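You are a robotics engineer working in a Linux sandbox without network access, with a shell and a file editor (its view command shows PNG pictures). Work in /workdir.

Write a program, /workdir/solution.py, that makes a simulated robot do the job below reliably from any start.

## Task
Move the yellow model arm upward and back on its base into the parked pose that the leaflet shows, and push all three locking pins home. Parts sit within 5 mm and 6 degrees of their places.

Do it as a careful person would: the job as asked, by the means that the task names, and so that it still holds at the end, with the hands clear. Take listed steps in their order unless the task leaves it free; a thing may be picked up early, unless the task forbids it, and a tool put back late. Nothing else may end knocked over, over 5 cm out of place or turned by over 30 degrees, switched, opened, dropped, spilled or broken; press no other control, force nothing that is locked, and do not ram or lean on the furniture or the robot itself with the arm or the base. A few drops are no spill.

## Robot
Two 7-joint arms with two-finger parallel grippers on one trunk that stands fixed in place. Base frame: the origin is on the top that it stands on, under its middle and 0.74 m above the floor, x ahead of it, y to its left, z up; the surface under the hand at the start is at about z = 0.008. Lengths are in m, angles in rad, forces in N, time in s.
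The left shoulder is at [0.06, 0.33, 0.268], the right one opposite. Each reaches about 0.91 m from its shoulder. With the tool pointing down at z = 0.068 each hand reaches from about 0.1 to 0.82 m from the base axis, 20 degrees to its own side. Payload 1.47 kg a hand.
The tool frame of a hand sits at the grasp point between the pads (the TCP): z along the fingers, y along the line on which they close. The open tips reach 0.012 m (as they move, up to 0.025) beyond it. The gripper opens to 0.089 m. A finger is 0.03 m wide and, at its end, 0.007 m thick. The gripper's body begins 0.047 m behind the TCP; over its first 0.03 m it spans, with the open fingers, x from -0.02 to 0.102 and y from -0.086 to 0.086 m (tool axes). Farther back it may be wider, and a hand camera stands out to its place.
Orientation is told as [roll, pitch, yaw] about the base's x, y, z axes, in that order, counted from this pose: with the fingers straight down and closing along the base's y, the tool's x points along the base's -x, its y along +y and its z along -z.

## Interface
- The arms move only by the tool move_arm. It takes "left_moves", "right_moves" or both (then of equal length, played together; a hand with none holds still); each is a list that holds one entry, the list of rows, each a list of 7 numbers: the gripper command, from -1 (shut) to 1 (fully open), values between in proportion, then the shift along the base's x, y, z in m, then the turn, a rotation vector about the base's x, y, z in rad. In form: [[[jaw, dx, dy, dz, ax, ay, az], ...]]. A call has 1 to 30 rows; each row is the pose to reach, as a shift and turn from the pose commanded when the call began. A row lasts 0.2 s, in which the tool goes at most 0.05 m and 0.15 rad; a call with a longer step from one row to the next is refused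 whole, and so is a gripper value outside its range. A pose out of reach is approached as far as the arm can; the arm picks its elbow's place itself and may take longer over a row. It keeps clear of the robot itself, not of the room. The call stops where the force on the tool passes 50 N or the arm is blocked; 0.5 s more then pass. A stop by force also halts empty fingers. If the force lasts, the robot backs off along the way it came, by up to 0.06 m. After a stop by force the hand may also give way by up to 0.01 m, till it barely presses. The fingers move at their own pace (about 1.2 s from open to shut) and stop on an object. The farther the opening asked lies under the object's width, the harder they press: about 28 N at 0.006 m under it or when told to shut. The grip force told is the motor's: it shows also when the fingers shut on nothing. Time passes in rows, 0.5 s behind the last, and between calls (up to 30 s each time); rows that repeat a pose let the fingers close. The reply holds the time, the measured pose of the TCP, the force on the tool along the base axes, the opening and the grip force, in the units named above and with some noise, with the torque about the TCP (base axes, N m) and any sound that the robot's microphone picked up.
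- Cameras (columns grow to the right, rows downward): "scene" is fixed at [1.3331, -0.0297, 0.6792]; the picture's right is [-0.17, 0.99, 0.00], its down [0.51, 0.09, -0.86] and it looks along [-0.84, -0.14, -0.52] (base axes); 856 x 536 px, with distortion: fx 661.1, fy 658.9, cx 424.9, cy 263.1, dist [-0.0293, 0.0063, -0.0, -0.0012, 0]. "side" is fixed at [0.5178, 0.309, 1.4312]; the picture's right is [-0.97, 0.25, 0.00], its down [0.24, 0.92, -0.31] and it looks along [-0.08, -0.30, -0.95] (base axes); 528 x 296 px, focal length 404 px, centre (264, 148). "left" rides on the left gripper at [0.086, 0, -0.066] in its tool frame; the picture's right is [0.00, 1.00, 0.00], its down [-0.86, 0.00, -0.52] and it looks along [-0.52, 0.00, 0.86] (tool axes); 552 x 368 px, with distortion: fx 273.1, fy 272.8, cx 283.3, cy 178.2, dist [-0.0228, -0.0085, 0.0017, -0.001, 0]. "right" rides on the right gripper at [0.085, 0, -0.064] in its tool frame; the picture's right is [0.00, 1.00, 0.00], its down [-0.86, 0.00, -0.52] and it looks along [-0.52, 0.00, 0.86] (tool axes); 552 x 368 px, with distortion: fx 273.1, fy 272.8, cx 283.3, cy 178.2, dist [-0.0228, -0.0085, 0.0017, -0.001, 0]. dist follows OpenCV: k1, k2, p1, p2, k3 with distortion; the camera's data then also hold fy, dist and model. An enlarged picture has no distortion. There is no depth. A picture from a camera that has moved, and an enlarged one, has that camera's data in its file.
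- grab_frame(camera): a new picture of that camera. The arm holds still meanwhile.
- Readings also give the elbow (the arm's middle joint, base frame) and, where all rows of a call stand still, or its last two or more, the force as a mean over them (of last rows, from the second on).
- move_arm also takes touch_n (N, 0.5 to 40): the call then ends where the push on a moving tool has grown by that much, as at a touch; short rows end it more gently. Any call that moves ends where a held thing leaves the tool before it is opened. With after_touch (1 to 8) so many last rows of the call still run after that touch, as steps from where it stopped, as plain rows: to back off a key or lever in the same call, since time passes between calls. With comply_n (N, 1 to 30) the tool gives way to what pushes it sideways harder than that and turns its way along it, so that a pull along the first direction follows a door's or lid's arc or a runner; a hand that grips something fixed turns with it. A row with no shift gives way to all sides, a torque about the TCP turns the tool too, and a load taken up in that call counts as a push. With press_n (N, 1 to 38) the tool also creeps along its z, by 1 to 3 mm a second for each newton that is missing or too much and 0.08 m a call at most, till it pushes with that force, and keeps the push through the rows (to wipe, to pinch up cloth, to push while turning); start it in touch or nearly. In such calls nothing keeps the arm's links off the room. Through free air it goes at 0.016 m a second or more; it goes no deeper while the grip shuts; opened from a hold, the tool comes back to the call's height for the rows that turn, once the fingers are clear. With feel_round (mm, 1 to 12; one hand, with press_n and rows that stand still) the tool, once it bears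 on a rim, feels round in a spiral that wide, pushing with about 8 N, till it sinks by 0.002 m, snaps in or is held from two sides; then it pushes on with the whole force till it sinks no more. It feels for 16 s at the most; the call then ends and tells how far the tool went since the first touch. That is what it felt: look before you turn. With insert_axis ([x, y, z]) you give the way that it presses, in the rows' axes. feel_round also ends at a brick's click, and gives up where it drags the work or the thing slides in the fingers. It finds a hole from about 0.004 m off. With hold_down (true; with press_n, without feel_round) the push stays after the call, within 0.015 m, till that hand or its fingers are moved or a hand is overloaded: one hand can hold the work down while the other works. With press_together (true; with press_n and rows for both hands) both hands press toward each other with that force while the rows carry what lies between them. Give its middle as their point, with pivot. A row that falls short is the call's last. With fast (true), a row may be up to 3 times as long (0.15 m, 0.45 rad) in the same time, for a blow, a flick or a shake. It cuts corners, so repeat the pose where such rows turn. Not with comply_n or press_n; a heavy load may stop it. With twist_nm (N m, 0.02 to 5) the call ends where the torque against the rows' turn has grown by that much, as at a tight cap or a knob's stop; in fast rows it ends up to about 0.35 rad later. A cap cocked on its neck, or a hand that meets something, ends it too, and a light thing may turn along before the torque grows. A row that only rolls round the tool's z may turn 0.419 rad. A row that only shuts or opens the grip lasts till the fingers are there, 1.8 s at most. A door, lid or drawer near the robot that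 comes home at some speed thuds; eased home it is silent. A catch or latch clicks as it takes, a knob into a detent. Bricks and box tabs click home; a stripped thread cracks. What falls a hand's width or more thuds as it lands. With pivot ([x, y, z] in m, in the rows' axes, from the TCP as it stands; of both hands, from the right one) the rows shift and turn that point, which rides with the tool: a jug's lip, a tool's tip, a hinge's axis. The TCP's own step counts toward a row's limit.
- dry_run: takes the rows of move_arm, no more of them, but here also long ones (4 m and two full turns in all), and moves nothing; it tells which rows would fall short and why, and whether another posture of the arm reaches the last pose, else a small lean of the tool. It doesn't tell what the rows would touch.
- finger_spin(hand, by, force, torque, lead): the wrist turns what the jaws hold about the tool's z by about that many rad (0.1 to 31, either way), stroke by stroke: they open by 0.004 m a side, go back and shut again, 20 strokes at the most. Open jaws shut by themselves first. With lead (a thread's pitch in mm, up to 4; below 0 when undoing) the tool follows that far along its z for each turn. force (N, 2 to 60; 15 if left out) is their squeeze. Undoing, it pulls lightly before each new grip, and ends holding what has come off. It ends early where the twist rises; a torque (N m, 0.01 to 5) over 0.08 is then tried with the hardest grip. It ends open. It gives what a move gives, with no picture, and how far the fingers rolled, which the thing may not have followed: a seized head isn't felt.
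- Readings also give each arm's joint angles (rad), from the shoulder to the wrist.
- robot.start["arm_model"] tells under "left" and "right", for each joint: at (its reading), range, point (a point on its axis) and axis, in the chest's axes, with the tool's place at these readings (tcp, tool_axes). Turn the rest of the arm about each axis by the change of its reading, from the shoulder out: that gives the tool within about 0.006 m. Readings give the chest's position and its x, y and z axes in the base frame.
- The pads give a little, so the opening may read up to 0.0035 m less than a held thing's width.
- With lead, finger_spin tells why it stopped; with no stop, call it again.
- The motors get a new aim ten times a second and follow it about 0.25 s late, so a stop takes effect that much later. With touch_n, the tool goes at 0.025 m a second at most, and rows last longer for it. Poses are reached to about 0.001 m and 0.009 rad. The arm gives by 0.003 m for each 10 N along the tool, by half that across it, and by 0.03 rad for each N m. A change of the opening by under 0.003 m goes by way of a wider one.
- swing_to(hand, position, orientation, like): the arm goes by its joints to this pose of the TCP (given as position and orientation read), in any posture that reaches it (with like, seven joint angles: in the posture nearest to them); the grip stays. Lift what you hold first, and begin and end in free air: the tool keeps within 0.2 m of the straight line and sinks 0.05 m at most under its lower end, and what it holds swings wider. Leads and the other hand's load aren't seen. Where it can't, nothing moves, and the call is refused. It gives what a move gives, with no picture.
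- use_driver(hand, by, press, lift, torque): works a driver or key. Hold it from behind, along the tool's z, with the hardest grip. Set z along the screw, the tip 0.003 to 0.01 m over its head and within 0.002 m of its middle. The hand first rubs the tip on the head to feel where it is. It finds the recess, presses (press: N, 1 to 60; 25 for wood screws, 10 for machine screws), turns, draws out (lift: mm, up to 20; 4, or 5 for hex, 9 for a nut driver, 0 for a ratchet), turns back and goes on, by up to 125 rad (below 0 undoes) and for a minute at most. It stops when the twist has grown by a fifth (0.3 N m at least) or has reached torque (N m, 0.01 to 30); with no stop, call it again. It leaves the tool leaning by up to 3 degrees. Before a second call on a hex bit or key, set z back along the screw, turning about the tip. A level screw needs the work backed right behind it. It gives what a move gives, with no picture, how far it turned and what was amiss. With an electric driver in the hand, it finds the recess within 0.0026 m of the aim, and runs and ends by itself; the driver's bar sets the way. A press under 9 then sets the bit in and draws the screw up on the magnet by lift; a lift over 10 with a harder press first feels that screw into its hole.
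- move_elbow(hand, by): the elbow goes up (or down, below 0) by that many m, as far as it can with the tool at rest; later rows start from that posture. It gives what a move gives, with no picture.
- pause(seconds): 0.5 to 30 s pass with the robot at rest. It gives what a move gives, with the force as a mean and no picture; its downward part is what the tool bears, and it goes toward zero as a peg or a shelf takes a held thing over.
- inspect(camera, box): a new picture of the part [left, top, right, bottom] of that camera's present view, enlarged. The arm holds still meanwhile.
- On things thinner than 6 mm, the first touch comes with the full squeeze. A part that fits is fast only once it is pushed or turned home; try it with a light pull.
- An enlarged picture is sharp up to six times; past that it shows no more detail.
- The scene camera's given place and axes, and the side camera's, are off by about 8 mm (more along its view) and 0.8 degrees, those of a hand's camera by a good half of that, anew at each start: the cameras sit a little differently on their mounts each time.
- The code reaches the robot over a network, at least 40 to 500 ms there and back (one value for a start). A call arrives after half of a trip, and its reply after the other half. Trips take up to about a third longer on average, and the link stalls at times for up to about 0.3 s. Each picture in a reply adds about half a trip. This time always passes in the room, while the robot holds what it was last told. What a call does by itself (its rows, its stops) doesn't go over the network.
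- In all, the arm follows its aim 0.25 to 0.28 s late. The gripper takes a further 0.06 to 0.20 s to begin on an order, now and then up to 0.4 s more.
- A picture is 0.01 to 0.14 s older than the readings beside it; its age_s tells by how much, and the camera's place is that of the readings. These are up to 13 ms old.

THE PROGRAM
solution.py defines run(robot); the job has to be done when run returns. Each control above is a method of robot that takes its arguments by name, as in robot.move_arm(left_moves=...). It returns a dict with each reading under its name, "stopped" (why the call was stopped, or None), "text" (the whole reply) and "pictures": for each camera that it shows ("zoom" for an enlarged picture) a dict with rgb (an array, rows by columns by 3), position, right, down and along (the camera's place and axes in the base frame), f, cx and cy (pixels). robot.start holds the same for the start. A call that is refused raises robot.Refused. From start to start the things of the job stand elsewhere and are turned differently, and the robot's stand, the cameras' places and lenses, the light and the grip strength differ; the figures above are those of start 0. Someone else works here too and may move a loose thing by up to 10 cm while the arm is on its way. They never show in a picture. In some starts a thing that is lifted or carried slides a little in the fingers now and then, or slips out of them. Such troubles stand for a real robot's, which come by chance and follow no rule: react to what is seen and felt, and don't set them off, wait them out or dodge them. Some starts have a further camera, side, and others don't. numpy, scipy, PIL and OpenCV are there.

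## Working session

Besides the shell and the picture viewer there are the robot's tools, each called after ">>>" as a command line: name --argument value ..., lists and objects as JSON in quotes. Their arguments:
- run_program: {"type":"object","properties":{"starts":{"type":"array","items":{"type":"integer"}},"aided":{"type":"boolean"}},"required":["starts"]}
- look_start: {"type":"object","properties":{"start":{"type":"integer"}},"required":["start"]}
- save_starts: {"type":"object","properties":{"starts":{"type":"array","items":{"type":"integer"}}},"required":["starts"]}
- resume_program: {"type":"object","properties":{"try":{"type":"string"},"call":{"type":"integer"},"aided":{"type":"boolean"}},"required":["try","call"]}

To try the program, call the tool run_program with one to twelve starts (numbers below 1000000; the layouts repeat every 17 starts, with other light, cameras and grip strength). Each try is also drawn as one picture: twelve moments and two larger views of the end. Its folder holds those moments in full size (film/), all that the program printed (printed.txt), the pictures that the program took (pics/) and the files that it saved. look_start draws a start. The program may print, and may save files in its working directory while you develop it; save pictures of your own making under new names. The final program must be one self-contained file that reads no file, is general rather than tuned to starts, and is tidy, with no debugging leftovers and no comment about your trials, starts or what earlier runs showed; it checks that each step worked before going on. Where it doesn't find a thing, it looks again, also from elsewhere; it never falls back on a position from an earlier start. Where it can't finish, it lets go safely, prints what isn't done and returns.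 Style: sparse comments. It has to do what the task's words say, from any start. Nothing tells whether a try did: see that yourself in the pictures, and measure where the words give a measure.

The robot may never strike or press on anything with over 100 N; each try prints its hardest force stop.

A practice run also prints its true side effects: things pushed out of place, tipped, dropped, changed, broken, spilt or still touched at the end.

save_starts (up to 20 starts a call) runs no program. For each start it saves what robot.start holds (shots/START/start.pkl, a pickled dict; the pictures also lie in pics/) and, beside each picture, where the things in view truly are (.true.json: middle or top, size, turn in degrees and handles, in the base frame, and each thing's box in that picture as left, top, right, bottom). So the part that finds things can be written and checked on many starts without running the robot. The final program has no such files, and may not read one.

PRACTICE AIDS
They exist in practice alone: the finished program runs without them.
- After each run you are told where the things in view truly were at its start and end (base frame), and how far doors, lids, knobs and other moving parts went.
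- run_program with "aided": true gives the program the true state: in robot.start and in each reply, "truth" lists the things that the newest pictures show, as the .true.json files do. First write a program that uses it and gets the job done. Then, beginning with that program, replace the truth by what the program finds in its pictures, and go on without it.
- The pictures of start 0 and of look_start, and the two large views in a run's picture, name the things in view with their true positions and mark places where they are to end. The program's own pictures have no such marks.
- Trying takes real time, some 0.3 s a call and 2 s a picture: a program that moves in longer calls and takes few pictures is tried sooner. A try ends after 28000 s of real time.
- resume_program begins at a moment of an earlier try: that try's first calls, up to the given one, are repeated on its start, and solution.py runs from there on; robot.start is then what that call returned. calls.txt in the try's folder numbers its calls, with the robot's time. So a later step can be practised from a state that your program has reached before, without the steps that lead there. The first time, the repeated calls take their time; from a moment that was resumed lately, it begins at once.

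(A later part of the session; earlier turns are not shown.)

```bash
cd /workdir; sed -n 900,1400p solution.py
```

```text
            found.append((fit.support("head") + 0.8 * shaft / (shaft + 0.2) - penalty, len(found), pin))
    worth, _, pin = max(found)
    if worth < 0.85:
        return None
    head, way = pin[:3, 3], pin[:3, 2]
    below = [s.high[2] for s in view.screens if gap(np.r_[head[:2], s.high[2]][None], 0, [s]) < 0.001]
    resting = max([0] + [z for z in below if z < head[2]])
    resting += HEAD_R * np.hypot(*way[:2]) + HEAD_HALF * max(abs(way[2]) - 0.1, 0)
    if abs(head[2] - resting) < 0.003 + 0.01 * (view.eye[2] - head[2]):
        head = view.eye + (head - view.eye) * (resting - view.eye[2]) / (head[2] - view.eye[2])
    return pin_pose(head, way)


def held_pin(view, tool, grasp):
    """The pin's pose in the tool frame, which the pads keep in their middle plane; None if it isn't seen."""
    found = []
    for slides, pitches, loose in (((0,), range(-8, 9, 4), 0.002), ((-8, -4, 0, 4, 8), range(-32, 33, 4), 0.005)):
        for slide, pitch in product(slides, pitches):
            start = tool @ grasp @ pose((slide * MM, 0, 0), rot(pitch * DEG * EY))
            pin, fit = fit_pin(view, start, (loose, 0.0007, loose, 0.012, 0.05), (12, 8, 5, 3, 2))
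            worth = (2 * fit.support("head") + fit.support("shaft") + 2 * fit.support("tip")) / 5
            found.append((worth - 0.001 * abs(pitch), len(found), pin))
        if max(found)[0] > 0.6:
            break
    worth, _, pin = max(found)
    pin, flat = inv(tool) @ pin, np.array([1, 0, 1])
    return pose(pin[:3, 3] * flat, axes(pin[:3, 2] * flat, grasp[:3, 0])) if worth > 0.4 else None


def seated_depth(view, hole):
    """How deep a pin is in a hole, from where its head shows; None if no head shows on the hole's line."""
    red = redness(view.rgb) > 0.33
    best = (0.6, None)
    for depth in np.arange(0.008, SHAFT + 0.0021, 0.001):
        outline = cv2.convexHull(np.int32(view.project(place(hole, PIN[0].corners + (depth - PIN_TIP) * EZ))))
        head = cv2.fillConvexPoly(np.zeros(red.shape, np.uint8), outline, 1) > 0
        if head.any() and red[head].mean() > best[0]:
            best = (red[head].mean(), depth)
    if best[1] is None:
        return None
    slant = np.linalg.norm(cross(unit(hole[:3, 3] - view.eye), hole[:3, 2]))
    return SHAFT if (SHAFT - best[1]) * slant < 0.002 else best[1]


def rack_holes(view, model):
    """Dark round spots on the bench at the height of the rack's top."""
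    grid = np.moveaxis(np.mgrid[-650:100, -450:270, 34:35][..., 0], 0, -1) * MM
    points = place(model, grid)
    uv = view.project(points)
    light = cv2.GaussianBlur(sample(view.rgb.mean(2), uv) * view.inside(uv), (0, 0), 1.2) + 5
    ring = np.array([np.roll(light, shift, (0, 1)) for shift in circle(0, 0, 9, 12).round().astype(int)])
    contrast = np.float32(ring.min(0) / light * (ring.min(0) > 0.7 * ring.max(0)))
    count, labels = cv2.connectedComponents(np.uint8(contrast > 1.5))
    return [points[labels == i].mean(0) for i in range(1, count) if (labels == i).sum() > 12]


def find_rack(view, holes):
    """The rack's pose from two or three of its holes and the rim of its top, or None."""
    rim = np.array([(x, y, 0, np.sign(y)) for x in range(-60, 61, 8) for y in (-30, 30)]
                   + [(x, y, np.sign(x), 0) for x in (-70, 70) for y in range(-21, 22, 3)], float)
    probes = np.insert(rim[:, :2] + rim[:, 2:] * np.array([-7, -2.5, 2.5])[:, None, None], 2, 34, axis=2) * MM
    best = (0.5, None)
    for a, b in permutations(holes, 2):
        if abs(np.linalg.norm(b - a) - RACK_PITCH) > 0.002 and abs(np.linalg.norm(b - a) - 2 * RACK_PITCH) > 0.003:
            continue
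        rack = pose((a + unit(b - a) * RACK_PITCH) * (1, 1, 0), axes(EZ, b - a))
        points, spots = place(rack, probes), place(rack, RACK_HOLES)
        shown = view.shows(points[2])
        deep, inner, outer = np.log(sample(cv2.blur(view.rgb, (2, 2)), view.project(points)) + 15)
        edge = np.linalg.norm(outer - inner, axis=1) > 0.03 + 1.5 * np.linalg.norm(inner - deep, axis=1)
        dark = np.linalg.norm(spots[:, None] - holes, axis=2).min(1) < 0.003
        worth = edge[shown].sum() / (shown.sum() + 6) + (0.2 if dark.all() else -0.1 * view.shows(spots[~dark]).sum())
        best = max(best, (worth, rack), key=lambda found: found[0])
    return best[1]
# ---------------------------------------------------------------- planning the hands' work

HOVER, LIFT, BITE = 0.08, 0.06, 0.0072
SHUT_TIP = fingertip(0)
PALM_OPENING = 0.051


class Push:
    """One way for a hand to work a joint of the model: a contact that rides on a link."""

    # Link, fingertip's place on it, way off the contact, turn of the fingers, and how far to overdrive.
    CONTACTS = {
        (UPPER, 1): (2, (0.0388, 0.004, 0.115), EX, EZ, 3 * DEG),
        (FORE, -1): (3, (-0.0302, -0.022, 0.1), -EX, EZ, 2.3 * DEG),
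        (WRIST, 1): (4, (0, 0.004, 0.033), 0 * EX, EZ, 0.5 * DEG),
        (TURRET, -1): (4, (0, 0.024, 0.033), EY, EZ, 0.3 * DEG),
        (TURRET, 1): (2, (0, 0.028, 0.17), EY, EZ, 1.5 * DEG)}

    def __init__(self, state, joint, flip, lean):
        self.state, self.joint = state[:8].copy(), joint
        way = 1 if PARKED[joint] > state[4 + joint] else -1
        way = way if (joint, way) in self.CONTACTS else -way
        self.link, tip, self.off, x, over = self.CONTACTS[joint, way]
        self.opening = PALM_OPENING if joint == WRIST else 0
        turn = axes(-EY, x * flip) @ rot(lean * EY)
        corner = np.array([-PAD_HALF * np.sign(turn[1, 0].round(6)), 0, SHUT_TIP])
        self.contact = pose(tip - turn @ corner, turn)
        first, last = state[4 + joint], PARKED[joint] + way * over
        self.angles = np.linspace(first, last, int(abs(last - first) / (4 * DEG)) + 2)

    def at(self, angle, off=0.0, out=0.0):
        self.state[4 + self.joint] = angle
        return link_frames(self.state)[self.link] @ moved(self.contact, self.off * off + EY * out)

    @property
    def approach(self):
        return [self.at(self.angles[0], 0.006, out) for out in (0.08, 0)]

    @property
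    def sweep(self):
        return [self.at(angle) for angle in self.angles]

    @property
    def retreat(self):
        return self.away_from(self.at(PARKED[self.joint]))

    def away_from(self, tool):
        near, far = (tool @ inv(self.contact) @ moved(self.contact, self.off * 0.006 + EY * out) for out in (0, 0.05))
        return [near, far, far @ pose(-0.06 * EZ)]

    def fits(self):
        for angle in np.linspace(self.angles[0], PARKED[self.joint], 5):
            poses = [self.at(angle, 0.004, out) for out in (0, 0.015, 0.04)]
            if tool_gap(poses, self.opening, model_solids(self.state)).min() < 0.001:
                return False
        return True


class Grasp:
    """A way to hold a pin: its pose in the tool frame, and the hand's roll about it from straight above.

    Tilt leans the hand back from the tip, and side 1 has the tip under the hand's camera.
    With ends, the pads take the pin by its two ends, the tip on that side.
    """

    def __init__(self, tilt, side=-1, roll=0, along=0.0, play=0.007, ends=0, cost=0.0):
        self.roll = roll * DEG
        self.cost = cost + abs(roll) * 0.05 + abs(along) * 40 + (0.007 - play) * 100
        self.width = PIN_LENGTH if ends else 2 * (HEAD_R if along < 0.02 else SHAFT_R)
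        self.opening = self.width + 2 * play
        flip = -1 if tilt < 0 else 1
        t, side = abs(tilt) * DEG, side * flip
        way, down = np.array([side * np.cos(t), 0, np.sin(t)]), np.array([-side * np.sin(t), 0, np.cos(t)])
        bite = BITE if abs(roll) > 30 else BITE - (self.opening / 2 + 0.007) * abs(np.sin(self.roll))
        length = min(2 * PAD_HALF / np.cos(t), bite / max(np.sin(t) * np.cos(t), 1e-6))
        corner = np.array([-side * PAD_HALF, 0, fingertip(self.width)])
        middle = corner - down * bite + way * (length / 2 - bite * np.tan(t) - flip * along)
        self.pin = pose(middle - ends * EY * SHAFT / 2, axes(ends * EY if ends else flip * way, down))

    def tool(self, pin):
        return pin @ pose(R=rot(self.roll * EZ)) @ inv(self.pin)


def cheapest_first(grasps):
    return sorted(grasps, key=lambda grasp: grasp.cost)


# With the tip away from the camera, it looks along the pin and shows well where the tip is.
INSERTING = cheapest_first(
    Grasp(tilt, -1, roll, along, play, cost=cost) for tilt, cost in ((20, 0), (10, 0.2), (30, 0.3))
    for roll, along, play in ((0, 0, 0.007), (0, 0, 0.004), (0, -0.004, 0.004), (6, 0, 0.004), (-6, 0, 0.004)))
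SHIFTING = cheapest_first(
    [Grasp(tilt, side, roll, along, play, cost=abs(tilt) * 0.015)
     for tilt in (0, 20, 35, -20, -35) for side in (1, -1) for along in (0, 0.007, -0.007, 0.014, 0.031, 0.042)
     for roll, play in ((0, 0.007), (0, 0.003), (10, 0.003), (-10, 0.003)) if tilt == 0 or not 0.01 < along < 0.02]
    + [Grasp(0, side, roll, 0, 0.003, cost=1.5) for side in (1, -1) for roll in (15, -15)]
    + [Grasp(tilt, side, 0, along, play, ends, 0.7 + tilt * 0.015)
       for tilt, along in ((0, 0), (0, 0.012), (0, -0.012), (20, 0), (35, 0), (45, 0)) for side in (1, -1)
       for ends in (1, -1) for play in (0.006, 0.003)])
STANDING = [Grasp(tilt, side, roll, along) for tilt in (-45, -55, 45) for along in (0.005, 0)
            for side in (1, -1) for roll in range(45, 360, 54)]


def held_width(held):
    return PIN_LENGTH if abs(held[1, 2]) > 0.5 else 2 * HEAD_R


def pick_poses(tool):
    """Above the pin, at it, and lifted: beside the post, slantwise from under its bracket."""
    from_post = tool[:3, 3] * (1, 1, 0)
    aside = 0.04 * unit(from_post) * (np.linalg.norm(from_post) < 0.125)
    return [tool @ pose(-HOVER * EZ), tool, moved(tool, LIFT * EZ + aside)]


def in_sight(pin, tool, solids):
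    """Whether the hand's camera has a free line to the pin's head."""
    eye = (tool @ HAND_CAMERA)[:3, 3]
    sight = pin[None, :3, 3] - eye
    return first_hit(solids, eye, unit(sight), np.linalg.norm(sight) - HEAD_R)[0] < 0


def lay_poses(held, places, solids):
    """Poses above, at and clear of each of the places where a pin held like this can be laid down."""
    table, others = ([s for s in solids if (s.name == "table") == kind] for kind in (True, False))
    for pin in places:
        tool = pin @ inv(held)
        sunk = max(0.0, 0.001 - tool_gap([tool], held_width(held), table)[0])
        poses = pick_poses(moved(tool, sunk * EZ))[::-1]
        if sunk < 0.015 and tool_gap(dense(poses), held_width(held) + 0.014, others).min() > 0.005:
            yield poses


def nudges(pin, way, solids):
    """Poses in which the shut fingers slide a pin 4 cm this way, upright ones first."""
    leans = [(0, 0)] + list(product((20, 35, 50), range(0, 360, 45)))
    for (lean, toward), spin, aside in product(leans, (0, 90, 180, 270), (0, 0.01, -0.01)):
        R = rot(lean * DEG * rot(toward * DEG * EZ) @ way) @ axes(-EZ, rot((spin + 90) * DEG * EZ) @ way)
        corners = box(-16, 16, -7, 7, 0, 0) @ R.T
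        low = corners[corners[:, 2] < corners[:, 2].min() + 0.002].mean(0)
        tool = pose(pin[:3, 3] - 0.006 * EZ + aside * cross(EZ, way) - low - SHUT_TIP * R[:, 2], R)
        behind = [moved(tool, -back * way) for back in np.arange(0.008, 0.09, 0.004)]
        touching = np.flatnonzero(tool_gap(behind, 0, pin_solids(pin)) < 0.002)
        if not len(touching) or touching[-1] + 1 == len(behind):
            continue
        start = behind[touching[-1] + 1]
        if tool_gap(dense([start, moved(start, 0.02 * way)], 0.003), 0, pin_solids(pin)[:1]).min() > -0.004:
            continue
        end, clear = moved(start, 0.044 * way), moved(start, 0.036 * way)
        poses = [start @ pose(-HOVER * EZ), start, end, clear, clear @ pose(-HOVER * EZ)]
        if (tool_gap(poses[1:3], 0, solids).min() > 0.0015 and tool_gap(dense(poses, 0.01), 0, solids).min() > 0.0015
                and tool_gap(dense(poses[:2], 0.01), 0, pin_solids(pin)).min() > 0.001
                and in_sight(pin, poses[0], solids)):
            yield poses


def carry_routes(start, end, held, model):
    """Ways to carry a pin between two tool poses, those that keep it low first; the hand may turn either way round."""
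    a, b = (start @ held)[:3, 3], (end @ held)[:3, 3]
    turn = end[:3, :3] @ start[:3, :3].T
    quaternion = Rotation.from_matrix(turn).as_quat()
    yaw = (2 * np.arctan2(quaternion[2], quaternion[3]) + np.pi) % (2 * np.pi) - np.pi
    lean = rotvec(rot(-yaw * EZ) @ turn)
    beside, off_post = place(model, (-0.17, 0.11, 0)), a + 0.08 * unit(a * (1, 1, 0))
    vias = [(a + b) / 2, np.r_[(a + b)[:2] / 2, 0.13], beside + 0.1 * EZ, beside + 0.15 * EZ, off_post]
    timings = [(0, 1), (0, 0.5), (0.4, 1)]
    styles = list(product(vias, timings))
    if b[2] > a[2] + 0.04:
        styles = [(beside + height * EZ, (0, 0.5)) for height in (a[2], 0.1)] + styles

    def route(via, yaw, timing):
        poses = []
        for share in np.linspace(0, 1, 11):
            turned = np.interp(share, timing, (0, 1))
            R = rot(turned * yaw * EZ) @ rot(np.interp(share, (timing[0], 1), (0, 1)) * lean) @ start[:3, :3]
            head = [np.interp(share, (0, 0.5, 1), c) for c in zip(a, via, b)]
            poses.append(pose(head - R @ held[:3, 3], R))
        return poses

    for way in (yaw, yaw - 2 * np.pi * np.sign(yaw))[:1 + (abs(yaw) > 0.9)]:
        yield (route(via, way, timing) for via, timing in styles)


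def best_carry(hand, postures, start, end, after, held, solids, model):
    """The cheapest carry from these postures at the start: cost, index of the posture, poses. None if there is none."""
    found = []
    if not hand.options([end] + after, solids):
        return None
    for routes in carry_routes(start, end, held, model):
        chances = 3
        for extra, route in enumerate(routes):
            poses = dense(route, 0.025, 0.2)
            free = tool_gap(poses, held_width(held), solids + [hand.arm.column], held, 0.012)
            if (free < np.minimum(0.008, max(free[0], 0) + 0.001 * np.arange(len(free)) - 0.0005)).any():
                continue
            rated = hand.rate(postures, route + after, solids)
            for cost, first, _ in rated[:1]:
                turning = sum(np.linalg.norm(rotvec(B[:3, :3] @ A[:3, :3].T)) for A, B in zip(route, route[1:]))
                found.append((cost + 0.04 * extra + 0.1 * turning, np.abs(postures - first).sum(1).argmin(), route))
            chances -= 1
            if rated or not chances:
                break
    return min(found, key=lambda f: f[0], default=None)


class Insertion:
    """Tool poses for putting a held pin into a hole, with the hand at some angle round it."""

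    def __init__(self, hole, angle, held):
        self.hole, self.angle, self.held = hole, angle, held
        corners = np.array([[x, 0, fingertip(2 * HEAD_R)] for x in (PAD_HALF, -PAD_HALF)])
        self.lead = place(inv(held), corners)[:, 2].max() - HEAD_HALF
        self.depth = SHAFT - max(self.lead, 0) - 0.007

    def at(self, depth, aside=(0, 0)):
        return self.hole @ pose(R=rot(self.angle * EZ)) @ pose((*aside, depth - PIN_TIP)) @ inv(self.held)

    def reached(self, tool):
        return place(inv(self.hole) @ tool @ self.held, PIN_TIP * EZ)[2]

    def pusher(self):
        """The same for the shut fingers' leading edge on the back of the head."""
        edge = max(([x, 0, SHUT_TIP] for x in (PAD_HALF, -PAD_HALF)), key=lambda p: p @ self.held[:3, 2])
        turn = self.held[:3, :3]
        return Insertion(self.hole, self.angle, pose(edge + turn @ (-0.002, 0, HEAD_HALF), turn))

    def gap(self, solids):
        push = self.pusher()
        return min(tool_gap([self.at(d) for d in (self.depth, 0.01, -0.01, -0.04)], 0.028, solids).min(),
                   tool_gap([push.at(d) for d in (SHAFT + 0.002, 0.02)], 0, solids).min())


# ---------------------------------------------------------------- the job

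MOST_STEPS, MOST_SETBACKS, MOST_REPEATS = 45, 16, 5


class Job:
    def __init__(self, robot):
        self.robot, self.state = robot, robot.start
        self.hands = self.left, self.right = [Hand(self, name) for name in HANDS]
        self.lenses = {name: View(picture, name) for name, picture in robot.start["pictures"].items()}
        self.mounts = {hand.name: inv(hand.pose) @ self.lenses[hand.name].told for hand in self.hands}
        self.scene, self.rack = None, None
        self.calibrated, self.failed = set(), set()
        self.pins, self.glimpsed = [], []
        self.tried, self.entered, self.home = {}, {}, set()
        self.unsure, self.setbacks = False, 0

    # -------- what is where

    @property
    def model(self):
        return self.scene.frames[0]

    def hole(self, index):
        _, link, mouth, way = HOLES[index]
        return self.scene.frames[link] @ pose(mouth, square_to(way))

    def seated(self, index):
        return self.hole(index) @ pose((self.entered[index] - PIN_TIP) * EZ)

    def body(self, hand):
        return hand.arm.solids(hand.joints, hand.width)

    def obstacles(self, hand, without=None, roaming=False, model=True):
        """What a hand must keep off. A roaming hand also stays above all loose things, wherever they are."""
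        solids = [s.at(self.model) for s in FIXTURES] + POST + self.body(self.hands[hand is self.left])
        solids.append(TABLE.at(moved(self.model, 0.03 * roaming * EZ)))
        solids += model_solids(self.scene.x) if model else []
        solids += [RACK.at(self.rack)] if self.rack is not None else []
        solids += [s for pin in self.pins if pin is not without for s in pin_solids(pin)]
        return solids + [s for index in self.entered for s in pin_solids(self.seated(index))]

    # -------- looking

    def lens(self, camera):
        lens = self.lenses[camera]
        if camera in HANDS:
            lens.told = self.hands[HANDS.index(camera)].pose @ self.mounts[camera]
        return self.scene.correct(lens) if self.scene else lens

    def look(self, camera, points=None, margin=0.0):
        """A new picture, enlarged round the points as far as that helps."""
        lens, zoom = self.lens(camera), None
        if points is not None:
            uv = lens.project(np.array(points)).clip(0, lens.size)
            span = (np.ptp(uv, axis=0) + 2 * margin * lens.scale(np.mean(points, 0))) / lens.size
            half = lens.size * max(span.max(), 1 / 6) / 2
            if span.max() < 0.85:
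                middle = ((uv.min(0) + uv.max(0)) / 2).clip(half, lens.size - half)
                zoom = [int(v) for v in np.r_[middle - half, middle + half]]
        reply = self.robot.inspect(camera=camera, box=zoom) if zoom else self.robot.grab_frame(camera=camera)
        view = View(reply["pictures"]["zoom" if zoom else camera], camera, self.screens(camera))
        return self.scene.correct(view) if self.scene else view

    def screens(self, camera):
        return [s for hand in self.hands for s in self.body(hand) if camera != hand.name or s.name != "camera"] + POST

    def look_at_model(self, camera):
        return self.look(camera, np.vstack([s.corners for s in model_solids(self.scene.x)[1:]]), 0.02)

    def go_to_one_of(self, hand, poses):
        """Take the hand to the easiest of the poses."""
        solids = self.obstacles(hand, roaming=True)
        ways = []
        for rank, T in enumerate(poses):
            if tool_gap([T], hand.width, solids + [hand.arm.column])[0] > 0.025:
                ways += [(cost + 0.05 * rank, q, T) for cost, q, _ in hand.options([T], solids)[:1]]
            if ways and min(way[0] for way in ways) < 0.7:
                break
        if not ways:
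            raise Trouble(f"the {hand.name} hand can't get to where it should go")
        _, q, T = min(ways, key=lambda way: way[0])
        hand.swing(q, solids)
        hand.go([T], settle=1)

    def view_from(self, hand, target, distance, azimuth, elevation, rolls=(0, 45, -45, 90, -90, 135, -135, 180)):
        """Point a hand's camera at a place of the model frame, from about this direction (degrees)."""
        poses = []
        for turn, rise, back in ((0, 0, 0), (20, 0, 0), (-20, 10, 0), (0, -20, 0), (0, 15, 0.06), (180, -20, 0.06)):
            a, e = (azimuth + turn) * DEG, (elevation + rise) * DEG
            out, right = np.array([np.cos(a) * np.cos(e), np.sin(a) * np.cos(e), np.sin(e)]), rot(a * EZ) @ EY
            camera = self.model @ pose(target + out * (distance + back), axes(-out, right))
            poses += [camera @ pose(R=rot(roll * DEG * EZ) @ rot(-0.1 * EX)) @ inv(HAND_CAMERA) for roll in rolls]
        self.go_to_one_of(hand, poses)

    def stow(self, hand):
        """Take a hand up and out of the other's way."""
        base, outward = hand.arm.points[0] * (1, 1, 0), 90 if hand is self.left else 25
        poses = []
        for heading, reach, height in ((0, 0.48, 0.45), (10, 0.45, 0.5), (-20, 0.4, 0.5), (-10, 0.5, 0.55)):
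            way = self.model[:3, :3] @ rot((outward + heading) * DEG * EZ) @ EX
            poses += [pose(base + reach * way + height * EZ, axes(-EZ, rot(a * DEG * EZ) @ way)) for a in (-90, 90, 0)]
        self.go_to_one_of(hand, poses)

    # -------- finding the model

    def find_model(self):
        views = [View(picture, name, self.screens(name)) for name, picture in self.robot.start["pictures"].items()]
        self.scene = Scene.locate(views)
        for hand in self.hands:
            hand.move([moved(hand.aim, 0.07 * EZ)])
        if self.scene is None:
            views += [self.look(name) for name in self.lenses]
            self.scene = Scene.locate(views)
        if self.scene is None:
            raise Trouble("the model arm is not to be seen")
        self.stow(self.right)
        for azimuth, elevation, rolls in ((165, 60, (180, 135, -135, 90)), (140, 35, (90, 60, 120)),
                                          (120, 35, (-90, -60, -120)), (115, 20, (0, 30, -30))):
            try:
                self.view_from(self.left, (0.06, 0.03, 0.12), 0.36, azimuth, elevation, rolls)
            except Trouble:
                continue
            views.append(self.look_at_model("left"))
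        views += [self.look_at_model(name) for name in self.lenses if name not in HANDS]
        scene = Scene.locate(views)
        if scene is None or np.diag(scene.cov)[:3].max() > 0.001 ** 2:
            raise Trouble("the model arm could not be measured")
        self.scene = scene
        self.calibrated.add(self.left)

    def calibrate(self, hand):
        if hand in self.calibrated:
            return
        views = []
        for azimuth, elevation, rolls in ((-150, 50, (0, 45, -45, 180)), (170, 45, (90, -90, 135, -135))):
            self.view_from(hand, (0, 0, 0.13), 0.36, azimuth, elevation, rolls)
            views.append(self.look_at_model(hand.name))
        fit = self.scene.fit(views, (24, 16, 12, 8, 6, 4, 3, 2))
        if fit.support("upper", "elbow", "block") < 0.5:
            raise Trouble(f"the {hand.name} camera does not show the model as expected")
        self.scene.accept(fit)
        self.calibrated.add(hand)

    def measure_joints(self):
        """Fit the joints to new pictures; failing that, look from elsewhere and search each joint's range."""
        groups = (("disc", "upright"), ("upper",), ("elbow", "fore"), ("wrist", "palm"))

        def worth(fit):
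            return min(fit.support(*names) for names in groups)

        views = [self.look_at_model("left"), self.look_at_model("scene")]
        fit = self.scene.fit(views, (12, 8, 6, 4, 3, 2))
        if worth(fit) < 0.45:
            self.view_from(self.left, (0.04, 0.02, 0.18), 0.42, 100 + self.scene.joints[TURRET] / DEG, 20)
            views.append(self.look_at_model("left"))
            fit = self.scene.fit(views, (12, 8, 6, 4, 3, 2))
        for joint in (TURRET, UPPER, FORE, WRIST) * 2:
            if worth(fit) >= 0.45:
                break
            self.scene.cov[4 + joint, 4 + joint] += 1
            for angle in np.linspace(WORKING[joint], PARKED[joint], 7):
                start = fit.x.copy()
                start[4 + joint] = angle
                other = self.scene.fit(views, (16, 12, 8, 6, 4, 3, 2), start)
                fit = other if other.good.mean() > fit.good.mean() else fit
        if worth(fit) < 0.3:
            raise Trouble("the model's joints could not be measured")
        self.scene.accept(fit)

    # -------- parking the model

    def unparked(self):
        """The joints that are out of place, in the leaflet's order. One that has its pin in is in place."""
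        off = np.abs(self.scene.joints - PARKED) > np.array([1.2, 1.0, 1.0, 3.0]) * DEG
        return [j for j in (UPPER, FORE, WRIST, TURRET) if off[j] and j not in [LOCKED_BY[i] for i in self.entered]]

    def work_joint(self, joint):
        hand = self.left
        fixed = self.obstacles(hand, model=False) + model_solids(self.scene.x)[:3]
        fixed = [s for s in fixed if s.name not in ("head", "shaft", "tip")]
        ways = []
        for lean in np.array([0, 25, -25, 40, -40]) * DEG:
            for flip in (1, -1):
                push = Push(self.scene.x, joint, flip, lean)
                poses = push.approach + push.sweep + push.retreat
                if push.fits() and tool_gap(dense(poses), push.opening, fixed).min() > 0.004:
                    ways += [(cost + abs(lean), q, push) for cost, q, _ in hand.options(poses, fixed)[:1]]
            if ways and min(way[0] for way in ways) < 1.2:
                break
        if not ways:
            raise Trouble(f"the hand can't get at the {JOINT_NAMES[joint]}")
        _, q, push = min(ways, key=lambda way: way[0])
        hand.grip(push.opening)
        hand.swing(q, self.obstacles(hand, roaming=True))
        hand.go([push.approach[0], push.at(push.angles[0], 0.006, 0.04)], step=0.02)
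```

```bash
cd /workdir; sed -n 1400,1870p solution.py
```

```text
        hand.go([push.approach[0], push.at(push.angles[0], 0.006, 0.04)], step=0.02)
        retreat = None
        try:
            hand.go(push.approach[1:], step=0.005, touch_n=6)
            if joint == WRIST:
                hand.grip(0.034)
            hand.move(push.sweep, step=0.009, turn=0.075, touch_n=22)
            if np.linalg.norm(hand.pose[:3, 3] - push.sweep[-1][:3, 3]) < 0.02:
                retreat = push.retreat
            self.scene.expect(joint, PARKED[joint])
        finally:
            hand.grip(push.opening)
            retreat = retreat or push.away_from(hand.pose)
            hand.move(retreat[:1], step=0.005)
            hand.move(retreat[1:], step=0.02, settle=2)

    def park(self, joint):
        try:
            self.work_joint(joint)
        finally:
            self.measure_joints()

    # -------- finding the pins

    def heads_in(self, view):
        """Red heads on the bench, leaving out the leaflet's drawings and the pins that are in."""
        decoys = [s.at(self.model) for s in FIXTURES if s.name != "pallet"] + model_solids(self.scene.x)[3:]
        heads = []
        for head, _ in red_heads(view):
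            x, y, _ = place(inv(self.model), head)
            seated = any(view.miss(self.seated(i)[:3, 3], head) < 0.018 for i in self.entered)
            drawn = first_hit(decoys, view.eye, unit([head - view.eye]))[0] >= 0
            if x > -0.7 and -0.56 < y < 0.27 and not seated and not drawn:
                heads.append(head)
        return heads

    def measure_pin(self, hand, head, blinds):
        view = self.look(hand.name, [head], 0.06)
        view.screens += blinds
        return loose_pin(view, head)

    def scan(self, hand, target=None):
        """Bring the pins and the rack up to date from where the hand is; the target pin is measured afresh."""
        view, blinds = self.look(hand.name), model_solids(self.scene.x)
        view.screens += blinds
        holes = rack_holes(view, self.model)
        rack = find_rack(view, holes)
        if rack is None and self.rack is not None:
            spots = place(self.rack, RACK_HOLES)
            gone = all(np.linalg.norm(hole - spot) > 0.005 for hole in holes for spot in spots)
            rack = None if gone and view.shows(spots).sum() > 1 else self.rack
        self.rack = rack
        if rack is not None:
            blinds.append(RACK.at(rack))
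            view.screens.append(blinds[-1])
        heads, unseen, seen = self.heads_in(view), [], []
        for pin in self.pins:
            if pin is not target and any(view.miss(pin[:3, 3], head) < 0.004 for head in heads):
                seen.append(pin)
            elif pin is not target and not view.shows(pin[:3, 3] + np.vstack([np.eye(3), -EX, -EY]) * HEAD_R).all():
                unseen.append(pin)
        for head in heads:
            if not any(view.miss(pin[:3, 3], head) < 0.013 for pin in seen + unseen):
                pin = self.measure_pin(hand, head, blinds)
                self.glimpsed += [head] if pin is None else []
                seen += [] if pin is None else [pin]
        self.pins = seen + unseen[:max(len(HOLES) - len(self.entered) - len(seen), 0)]

    def survey(self):
        """Look over the bench until the rack and all loose pins are known."""
        def unknown(heads):
            for head in heads:
                if not any(np.linalg.norm(pin[:3, 3] - head) < 0.02 for pin in self.pins):
                    yield place(inv(self.model), head)

        def places():
            yield (-0.26, 0.09, 0)
            yield from unknown(self.glimpsed[:3])
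            for camera in self.lenses:
                yield from unknown([] if camera in HANDS else self.heads_in(self.look(camera))[:4])
            for target in ((-0.2, -0.12, 0), (-0.36, 0.16, 0), (0.05, 0.14, 0), (-0.42, -0.05, 0), (-0.08, -0.16, 0)):
                self.glimpsed = []
                yield target
                yield from unknown(self.glimpsed[:3])

        self.glimpsed = []
        for target in places():
            try:
                self.view_from(self.left, target, 0.36, 90, 85, (0, 90, -90, 180, 45, -45, 135, -135))
            except Trouble:
                continue
            self.scan(self.left)
            if self.rack is not None and len(self.pins) + len(self.entered) >= len(HOLES):
                return

    # -------- planning for the pins

    def picks(self, hand, pin, grasps):
        """The grasps by which the hand can pick a pin up, with poses and postures; those that hide it come last."""
        solids = self.obstacles(hand, without=pin) + [hand.arm.column]
        ground = [s for s in solids if s.name in ("table", "plate")]
        others, blind = [s for s in solids if s not in ground], []
        for grasp in grasps:
            if (hand, grasp, *np.round(pin[:2, 3] / 0.02)) in self.failed:
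                continue
            poses = pick_poses(grasp.tool(pin))
            if min(tool_gap(poses[1:2], width, ground)[0] for width in (grasp.opening, grasp.width)) < 0.0006:
                continue
            if (tool_gap(poses[1:2], grasp.opening, others)[0] < 0.0015
                    or tool_gap(dense(poses[:2], 0.01), grasp.opening, others).min() < 0.0015):
                continue
            lifting = tool_gap(dense(poses[1:], 0.015), grasp.width, others, grasp.pin)
            if lifting.min() < min(lifting[0], 0) - 0.0005:
                continue
            options = hand.options(poses, solids[:-1])[:8]
            if options and in_sight(pin, poses[0], others):
                yield grasp, poses, options
            elif options:
                blind.append((grasp, poses, options))
        yield from blind

    def plan_insertion(self, pin, index):
        """The best way to pick this pin and put it straight into a hole: cost, grasp, posture, insertion, carry."""
        hand, solids, plans = self.left, self.obstacles(self.left, without=pin), []
        tilts = set()
        for grasp, poses, options in self.picks(hand, pin, INSERTING):
            if (tilt := round(grasp.pin[2, 2], 2)) in tilts:
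                continue
            tilts.add(tilt)
            lifted = np.array([last for _, _, last in options])
            for angle in np.arange(0, 360, 30) * DEG:
                insertion = Insertion(self.hole(index), angle, grasp.pin)
                front, deep = insertion.at(-0.04), insertion.at(insertion.depth)
                if front[2, 2] > 0.1 or (room := insertion.gap(solids)) <= 0.0025:
                    continue
                carry = best_carry(hand, lifted, poses[2], front, [deep], grasp.pin, solids, self.model)
                if carry:
                    cost, k, route = carry
                    cost += grasp.cost + 0.7 * options[k][0] + 200 * max(0.005 - room, 0)
                    plans.append((cost, grasp, options[k][1], insertion, route))
            if plans and min(plan[0] for plan in plans) < 2:
                break
        return min(plans, key=lambda plan: plan[0], default=None)

    def low_things(self, without):
        solids = self.obstacles(self.left, without) + [self.left.arm.column]
        return [s for s in solids if s.low[2] < 0.06 and s.name != "table"]

    def merit(self, spots, things):
        """How well spots suit a pin: roomy, handy for the left hand and back from the bench's edge."""
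        x, y, _ = place(inv(self.model), spots).T
        from_base = np.linalg.norm((spots - self.left.arm.points[0])[:, :2], axis=1)
        return (gap(spots[:, None], 0, things, 0.075) - 0.4 * np.maximum(0.33 - from_base, 0)
                - 0.15 * np.maximum(x + 0.2, 0) - 0.1 * np.abs(y - 0.13) - np.maximum(y - 0.14, 0))

    def resting_places(self, without=None):
        """Poses in which a pin lies free on the bench, the best first."""
        things = self.low_things(without)
        spots = place(self.model, np.mgrid[-0.36:-0.14:0.02, -0.1:0.19:0.02, HEAD_R:1].reshape(3, -1).T)
        merit = self.merit(spots, things)
        for _ in range(5):
            spot = spots[merit.argmax()]
            merit[np.linalg.norm(spots - spot, axis=1) < 0.05] = -1
            for heading in (-135, 180, -90, 135, 90, -45, 45, 0):
                pin = pin_pose(spot, self.model[:3, :3] @ rot(heading * DEG * EZ) @ EX)
                if gap(place(pin, np.outer((0, 0.03, 0.055), EZ)), 0, things) > 0.02:
                    yield pin

    def plan_lay_down(self, hand, postures, start, held, places, without=None):
        """How to lay a held pin down in the first of the places that the hand gets to: posture, carry, last pose."""
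        solids = self.obstacles(hand, without)
        for above, tool, hover in lay_poses(held, places, solids):
            carry = best_carry(hand, postures, start, above, [tool, hover], held, solids, self.model)
            if carry:
                return *carry[1:], tool
        return None

    def handy_places(self, index, without):
        """Resting places from which a pin can go straight into this hole, the easiest first."""
        pins, places = self.pins, []
        self.pins = [pin for pin in pins if pin is not without]
        for pin in self.resting_places():
            plan = self.plan_insertion(pin, index)
            places += [(plan[0], len(places), pin)] if plan else []
            if sum(cost < 2.5 for cost, _, _ in places) >= 5:
                break
        self.pins = pins
        return [pin for _, _, pin in sorted(places)]

    # -------- handling the pins

    def last_look(self, hand, pin, hover, posture):
        """Go above a pin and measure it again; None if it, or something near it, is no longer as planned."""
        rack = self.rack
        hand.swing(posture, self.obstacles(hand, roaming=True))
        hand.go([hover], settle=1)
        self.scan(hand, pin if in_sight(pin, hover, self.obstacles(hand, without=pin)) else None)
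        if rack is not None and (self.rack is None or np.linalg.norm((self.rack - rack)[:3, 3]) > 0.005):
            return None
        return next((seen for seen in self.pins
                     if np.linalg.norm((seen - pin)[:3, 3]) < 0.008 and seen[:3, 2] @ pin[:3, 2] > 0.97), None)

    def pick(self, hand, pin, grasp, posture, onward):
        """Pick a pin up; False if things are no longer as planned."""
        attempt = (hand, grasp, *np.round(pin[:2, 3] / 0.02))
        self.failed.add(attempt)
        hand.grip(grasp.opening)
        seen = self.last_look(hand, pin, pick_poses(grasp.tool(pin))[0], posture)
        if seen is None:
            return False
        heading = np.arctan2(*seen[1::-1, 2]) - np.arctan2(*pin[1::-1, 2]) if abs(pin[2, 2]) < 0.7 else 0
        tool = grasp.tool(pose(seen[:3, 3], rot(heading * EZ) @ pin[:3, :3]))
        tool = moved(tool, EZ * max(0.0, 0.0012 - tool_gap([tool], grasp.width, [TABLE.at(self.model)])[0]))
        poses, solids = pick_poses(tool), self.obstacles(hand, without=seen)
        if (tool_gap(dense(poses[:2], 0.01), grasp.opening, solids).min() < 0
                or not hand.can_follow(poses + onward, solids) or not hand.reaches(poses + onward)):
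            return False
        self.pins = [p for p in self.pins if p is not seen]
        try:
            hand.go([tool @ pose(-0.05 * EZ)], step=0.015)
            hand.move([tool @ pose(-0.012 * EZ)], step=0.005, touch_n=5) or hand.move([tool], step=0.002, touch_n=5)
            if np.linalg.norm(hand.pose[:3, 3] - tool[:3, 3]) > 0.003:
                raise Trouble("the fingers met something on the way down to a pin")
            hand.grip(0)
            if abs(hand.width - grasp.width) > 0.003:
                raise Trouble("the fingers did not close on the pin")
        except Trouble:
            hand.grip(grasp.opening)
            hand.move(poses[:1], step=0.015)
            raise
        self.failed.discard(attempt)
        hand.held = grasp.pin
        hand.go(poses[2:], step=0.015)
        return True

    def lay_down(self, hand, route, tool):
        hand.go(route, step=0.02)
        hand.move([moved(tool, 0.012 * EZ)], step=0.005, touch_n=4) or hand.move(
            [moved(tool, -0.001 * EZ)], step=0.002, touch_n=3)
        if hand.pose[2, 3] > tool[2, 3] + 0.03:
            hand.move(route[-1:], step=0.01)
            raise Trouble("something is in the way of laying the pin down")
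        hand.held = None
        hand.grip(hand.width + 0.012)
        hand.go([hand.aim @ pose(-HOVER * EZ)], step=0.015)

    def free_hand(self, hand):
        """Lay down whatever the hand still holds."""
        if hand.held is None or hand.width < 0.004:
            hand.held = None
            return
        places, solids = list(self.resting_places()), self.obstacles(hand)
        places = places[self.setbacks % 3 * 8:] + places[:self.setbacks % 3 * 8]
        for rise in (0, 0.04):
            plan = self.plan_lay_down(hand, hand.joints[None], moved(hand.aim, rise * EZ), hand.held, places)
            if plan:
                return self.lay_down(hand, *plan[1:])
        for poses in lay_poses(hand.held, places, solids):
            for _, posture, _ in hand.options(poses, solids)[:1]:
                hand.swing(posture, self.obstacles(hand, roaming=True))
                return self.lay_down(hand, poses[:1], poses[1])
        raise Trouble("there is no place to lay the pin down")

    def shift_pin(self, index):
        """Move some pin to where it can be picked for its hole, with whichever hand gets at one; False if none does."""
        for hand in self.hands:
            if hand is self.right:
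                self.stow(self.left)
            for pin in self.pins:
                places = None
                for grasp, poses, options in self.picks(hand, pin, SHIFTING if abs(pin[2, 2]) < 0.6 else STANDING):
                    places = self.handy_places(index, pin) if places is None else places
                    lifted = np.array([last for _, _, last in options])
                    plan = self.plan_lay_down(hand, lifted, poses[2], grasp.pin, places, pin)
                    if plan:
                        k, route, tool = plan
                        self.calibrate(hand)
                        if self.pick(hand, pin, grasp, options[k][1], route):
                            self.lay_down(hand, route, tool)
                        return True
        return False

    def nudge_pin(self):
        """Slide a pin that no hand can pick up toward a better spot; False if no hand gets at one."""
        turns, radii = np.r_[-10, 10, 0:360:20] * DEG, np.array([HEAD_R, SHAFT_R, SHAFT_R])
        for hand, pin in product(self.hands, self.pins):
            solids, things = self.obstacles(hand, without=pin), self.low_things(pin)
            ways = rot(np.outer(np.arctan2(pin[1, 2], pin[0, 2]) + turns, EZ)) @ EX
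            body = place(pin, np.outer((0, 0.03, 0.051), EZ))
            for k in np.argsort(-self.merit(pin[:3, 3] + 0.04 * ways, things)):
                attempt = (hand, k, *np.round(pin[:2, 3] / 0.02))
                path = body + np.array([0.01, 0.025, 0.045])[:, None, None] * ways[k]
                if (attempt in self.failed or place(inv(self.model), path[-1, 0])[1] > 0.2
                        or gap(path, radii, things).min() < min(gap(body, radii, things), 0) - 0.001):
                    continue
                for poses in islice(nudges(pin, ways[k], solids + [hand.arm.column]), 30):
                    for _, posture, _ in hand.options(poses, solids)[:1]:
                        self.failed.add(attempt)
                        self.slide(hand, pin, poses, posture)
                        return True
        return False

    def slide(self, hand, pin, poses, posture):
        self.calibrate(hand)
        hand.grip(0)
        seen = self.last_look(hand, pin, poses[0], posture)
        if seen is None or np.linalg.norm((seen - pin)[:3, 3]) > 0.003:
            return
        self.pins = [p for p in self.pins if p is not seen]
        hand.go([poses[1] @ pose(-0.04 * EZ)], step=0.015)
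        stopped = hand.move(poses[1:2], step=0.004, touch_n=4) or hand.move(poses[2:3], step=0.003, touch_n=5)
        back = moved(hand.pose, (poses[3] - poses[2])[:3, 3] * 0.25) if stopped else poses[3]
        hand.go([back, back @ pose(-HOVER * EZ)], step=0.01)

    def measure_held(self, hand, grasp):
        pin = hand.pose @ hand.held
        view = self.look(hand.name, place(pin, [-HEAD_HALF * EZ, PIN_TIP * EZ]), 0.016)
        held = held_pin(view, hand.pose, grasp) if abs(hand.width - 2 * HEAD_R) < 0.003 else None
        if held is None:
            raise Trouble("the pin does not sit in the fingers as it should")
        hand.held = held

    def insert(self, index, planned):
        """Put the held pin into its hole as far as the fingers allow, and let go only if it is in."""
        hand, out, insertion = self.left, -planned.hole[:3, 2], planned
        self.tried[index] = planned
        try:
            for aside in np.array([(0, 0), (0, 0), (3, 0), (-3, 0), (0, 2.5), (0, -2.5), (6, 0), (-6, 0)]) * MM:
                self.measure_held(hand, planned.held)
                insertion = Insertion(planned.hole, planned.angle, hand.held)
                poses, solids = [insertion.at(d, aside) for d in (-0.008, insertion.depth)], self.obstacles(hand)
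                if insertion.depth < 0.018 or insertion.gap(solids) < 0.0005 or not hand.can_follow(poses, solids):
                    raise Trouble("the pin has slid too far in the fingers")
                hand.go(poses[:1], step=0.01, settle=1)
                if hand.move(poses[1:], step=0.002, touch_n=5) and insertion.reached(hand.pose) > 0.005:
                    hand.move(poses[1:], step=0.0015, touch_n=10)
                depth = insertion.reached(hand.pose)
                if depth > min(insertion.depth - 0.003, 0.02) and abs(hand.width - 2 * HEAD_R) < 0.003:
                    break
                hand.go([moved(hand.pose, out * (depth + 0.02))], step=0.006, settle=1)
            else:
                raise Trouble(f"the {HOLES[index][0]} does not find its hole")
        except Trouble:
            hand.move([moved(hand.pose, out * (insertion.reached(hand.pose) + 0.04))], step=0.01)
            self.unsure = True
            raise
        hand.held, self.tried[index], self.entered[index] = None, insertion, depth
        hand.grip(0.028)
        hand.go([moved(hand.aim, out * (depth + 0.025))], step=0.008)

    def push_home(self, index):
        """Push a pin's head with the shut fingers until it bears on the model."""
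        hand, push, depth = self.left, self.tried[index].pusher(), self.entered[index]
        hand.grip(0)
        hand.go([push.at(depth - 0.02), push.at(depth - 0.008)], step=0.008)
        for force in (6, 14):
            touched = hand.move([push.at(SHAFT + 0.012)], step=0.0015, touch_n=force)
            depth = push.reached(hand.pose)
            if depth > SHAFT - 0.002:
                break
        hand.go([push.at(min(depth, SHAFT) - 0.01), push.at(-0.02)], step=0.01)
        self.entered[index] = min(depth, SHAFT)
        if not touched or not SHAFT - 0.002 < depth < SHAFT + 0.004:
            self.unsure = True
            raise Trouble(f"the {HOLES[index][0]} was not felt to go home")
        self.entered[index] = SHAFT
        self.home.add(index)

    def push_again(self, index):
        hand, insertion = self.left, self.tried[index]
        insertion.hole = self.hole(index)
        poses = [insertion.pusher().at(depth) for depth in (-0.02, SHAFT)]
        options = hand.options(poses, self.obstacles(hand))
        if not options:
            raise Trouble(f"the hand can't get at the {HOLES[index][0]}")
        hand.grip(0)
        hand.swing(options[0][1], self.obstacles(hand, roaming=True))
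        self.push_home(index)

    def bring_pin(self, index):
        """One go at getting a loose pin into this hole, or at least to a better place."""
        self.survey()
        if not self.pins:
            raise Trouble("no loose pin is to be seen")
        plans = [(*plan, pin) for pin in self.pins if (plan := self.plan_insertion(pin, index))]
        if not plans:
            if not self.shift_pin(index) and not self.nudge_pin():
                self.failed.clear()
                self.pins = []
                raise Trouble("no hand gets at a loose pin")
            return
        _, grasp, posture, insertion, route, pin = min(plans, key=lambda plan: plan[0])
        if self.pick(self.left, pin, grasp, posture, route + [insertion.at(insertion.depth)]):
            self.left.go(route, step=0.02, turn=0.14, settle=1)
            self.insert(index, insertion)
            self.push_home(index)

    def check_model(self):
        """Look at the model from the pin side: its joints, and where the pins' heads are."""
        self.left.grip(FULL_WIDTH)
        self.scene.expect(WRIST, self.scene.joints[WRIST])
        missing = list(self.tried)
        for azimuth, elevation in ((135, 25), (150, 40)):
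            self.view_from(self.left, (-0.02, 0.03, 0.17), 0.34, azimuth, elevation)
            views = {index: self.look("left", [place(self.hole(index), -0.02 * EZ)], 0.04) for index in missing}
            self.measure_joints()
            for index, view in views.items():
                depth = seated_depth(self.scene.correct(view), self.hole(index))
                if depth is not None:
                    missing.remove(index)
                    self.entered[index] = depth
            if not any(index in self.entered for index in missing):
                break
        self.entered = {index: depth for index, depth in self.entered.items() if index not in missing}
        self.home = {index for index in self.home if self.entered.get(index) == SHAFT}
        self.unsure = False

    # -------- the whole

    def undone(self):
        if self.scene is None:
            return ["finding the model arm"]
        return ([f"parking the {JOINT_NAMES[joint]}" for joint in self.unparked()]
                + [f"pushing the {hole[0]} home" for index, hole in enumerate(HOLES) if index not in self.home])

    def next_step(self):
        """Do what is due; True once everything is done and has been looked over."""
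        index = min(set(range(len(HOLES))) - self.home, default=None)
        for hand in self.hands:
            self.free_hand(hand)
        if self.right in self.calibrated:
            self.stow(self.right)
        if self.left not in self.calibrated:
            self.find_model()
        elif self.unsure or not self.undone():
            self.check_model()
            return not self.undone()
        elif self.unparked():
            self.park(self.unparked()[0])
        elif index in self.entered:
            self.push_again(index)
        else:
            self.bring_pin(index)
        return False

    def let_go(self, hand):
        """Put down what the hand holds and take it clear of everything."""
        self.free_hand(hand)
        self.stow(hand)


def run(robot):
    job, in_a_row = Job(robot), []
    for _ in range(MOST_STEPS):
        try:
            if job.next_step():
                print("The model arm is parked and its three pins are home.")
                return
            in_a_row.clear()
        except (Trouble, robot.Refused) as trouble:
            print(trouble)
            job.setbacks += 1
            in_a_row.append(str(trouble))
            if job.setbacks > MOST_SETBACKS or in_a_row.count(str(trouble)) >= MOST_REPEATS:
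                break
    for hand in job.hands if job.scene else ():
        try:
            job.let_go(hand)
        except (Trouble, robot.Refused) as trouble:
            print(trouble)
    print("Not done:", ", ".join(job.undone()) or "the last look at the result")
```

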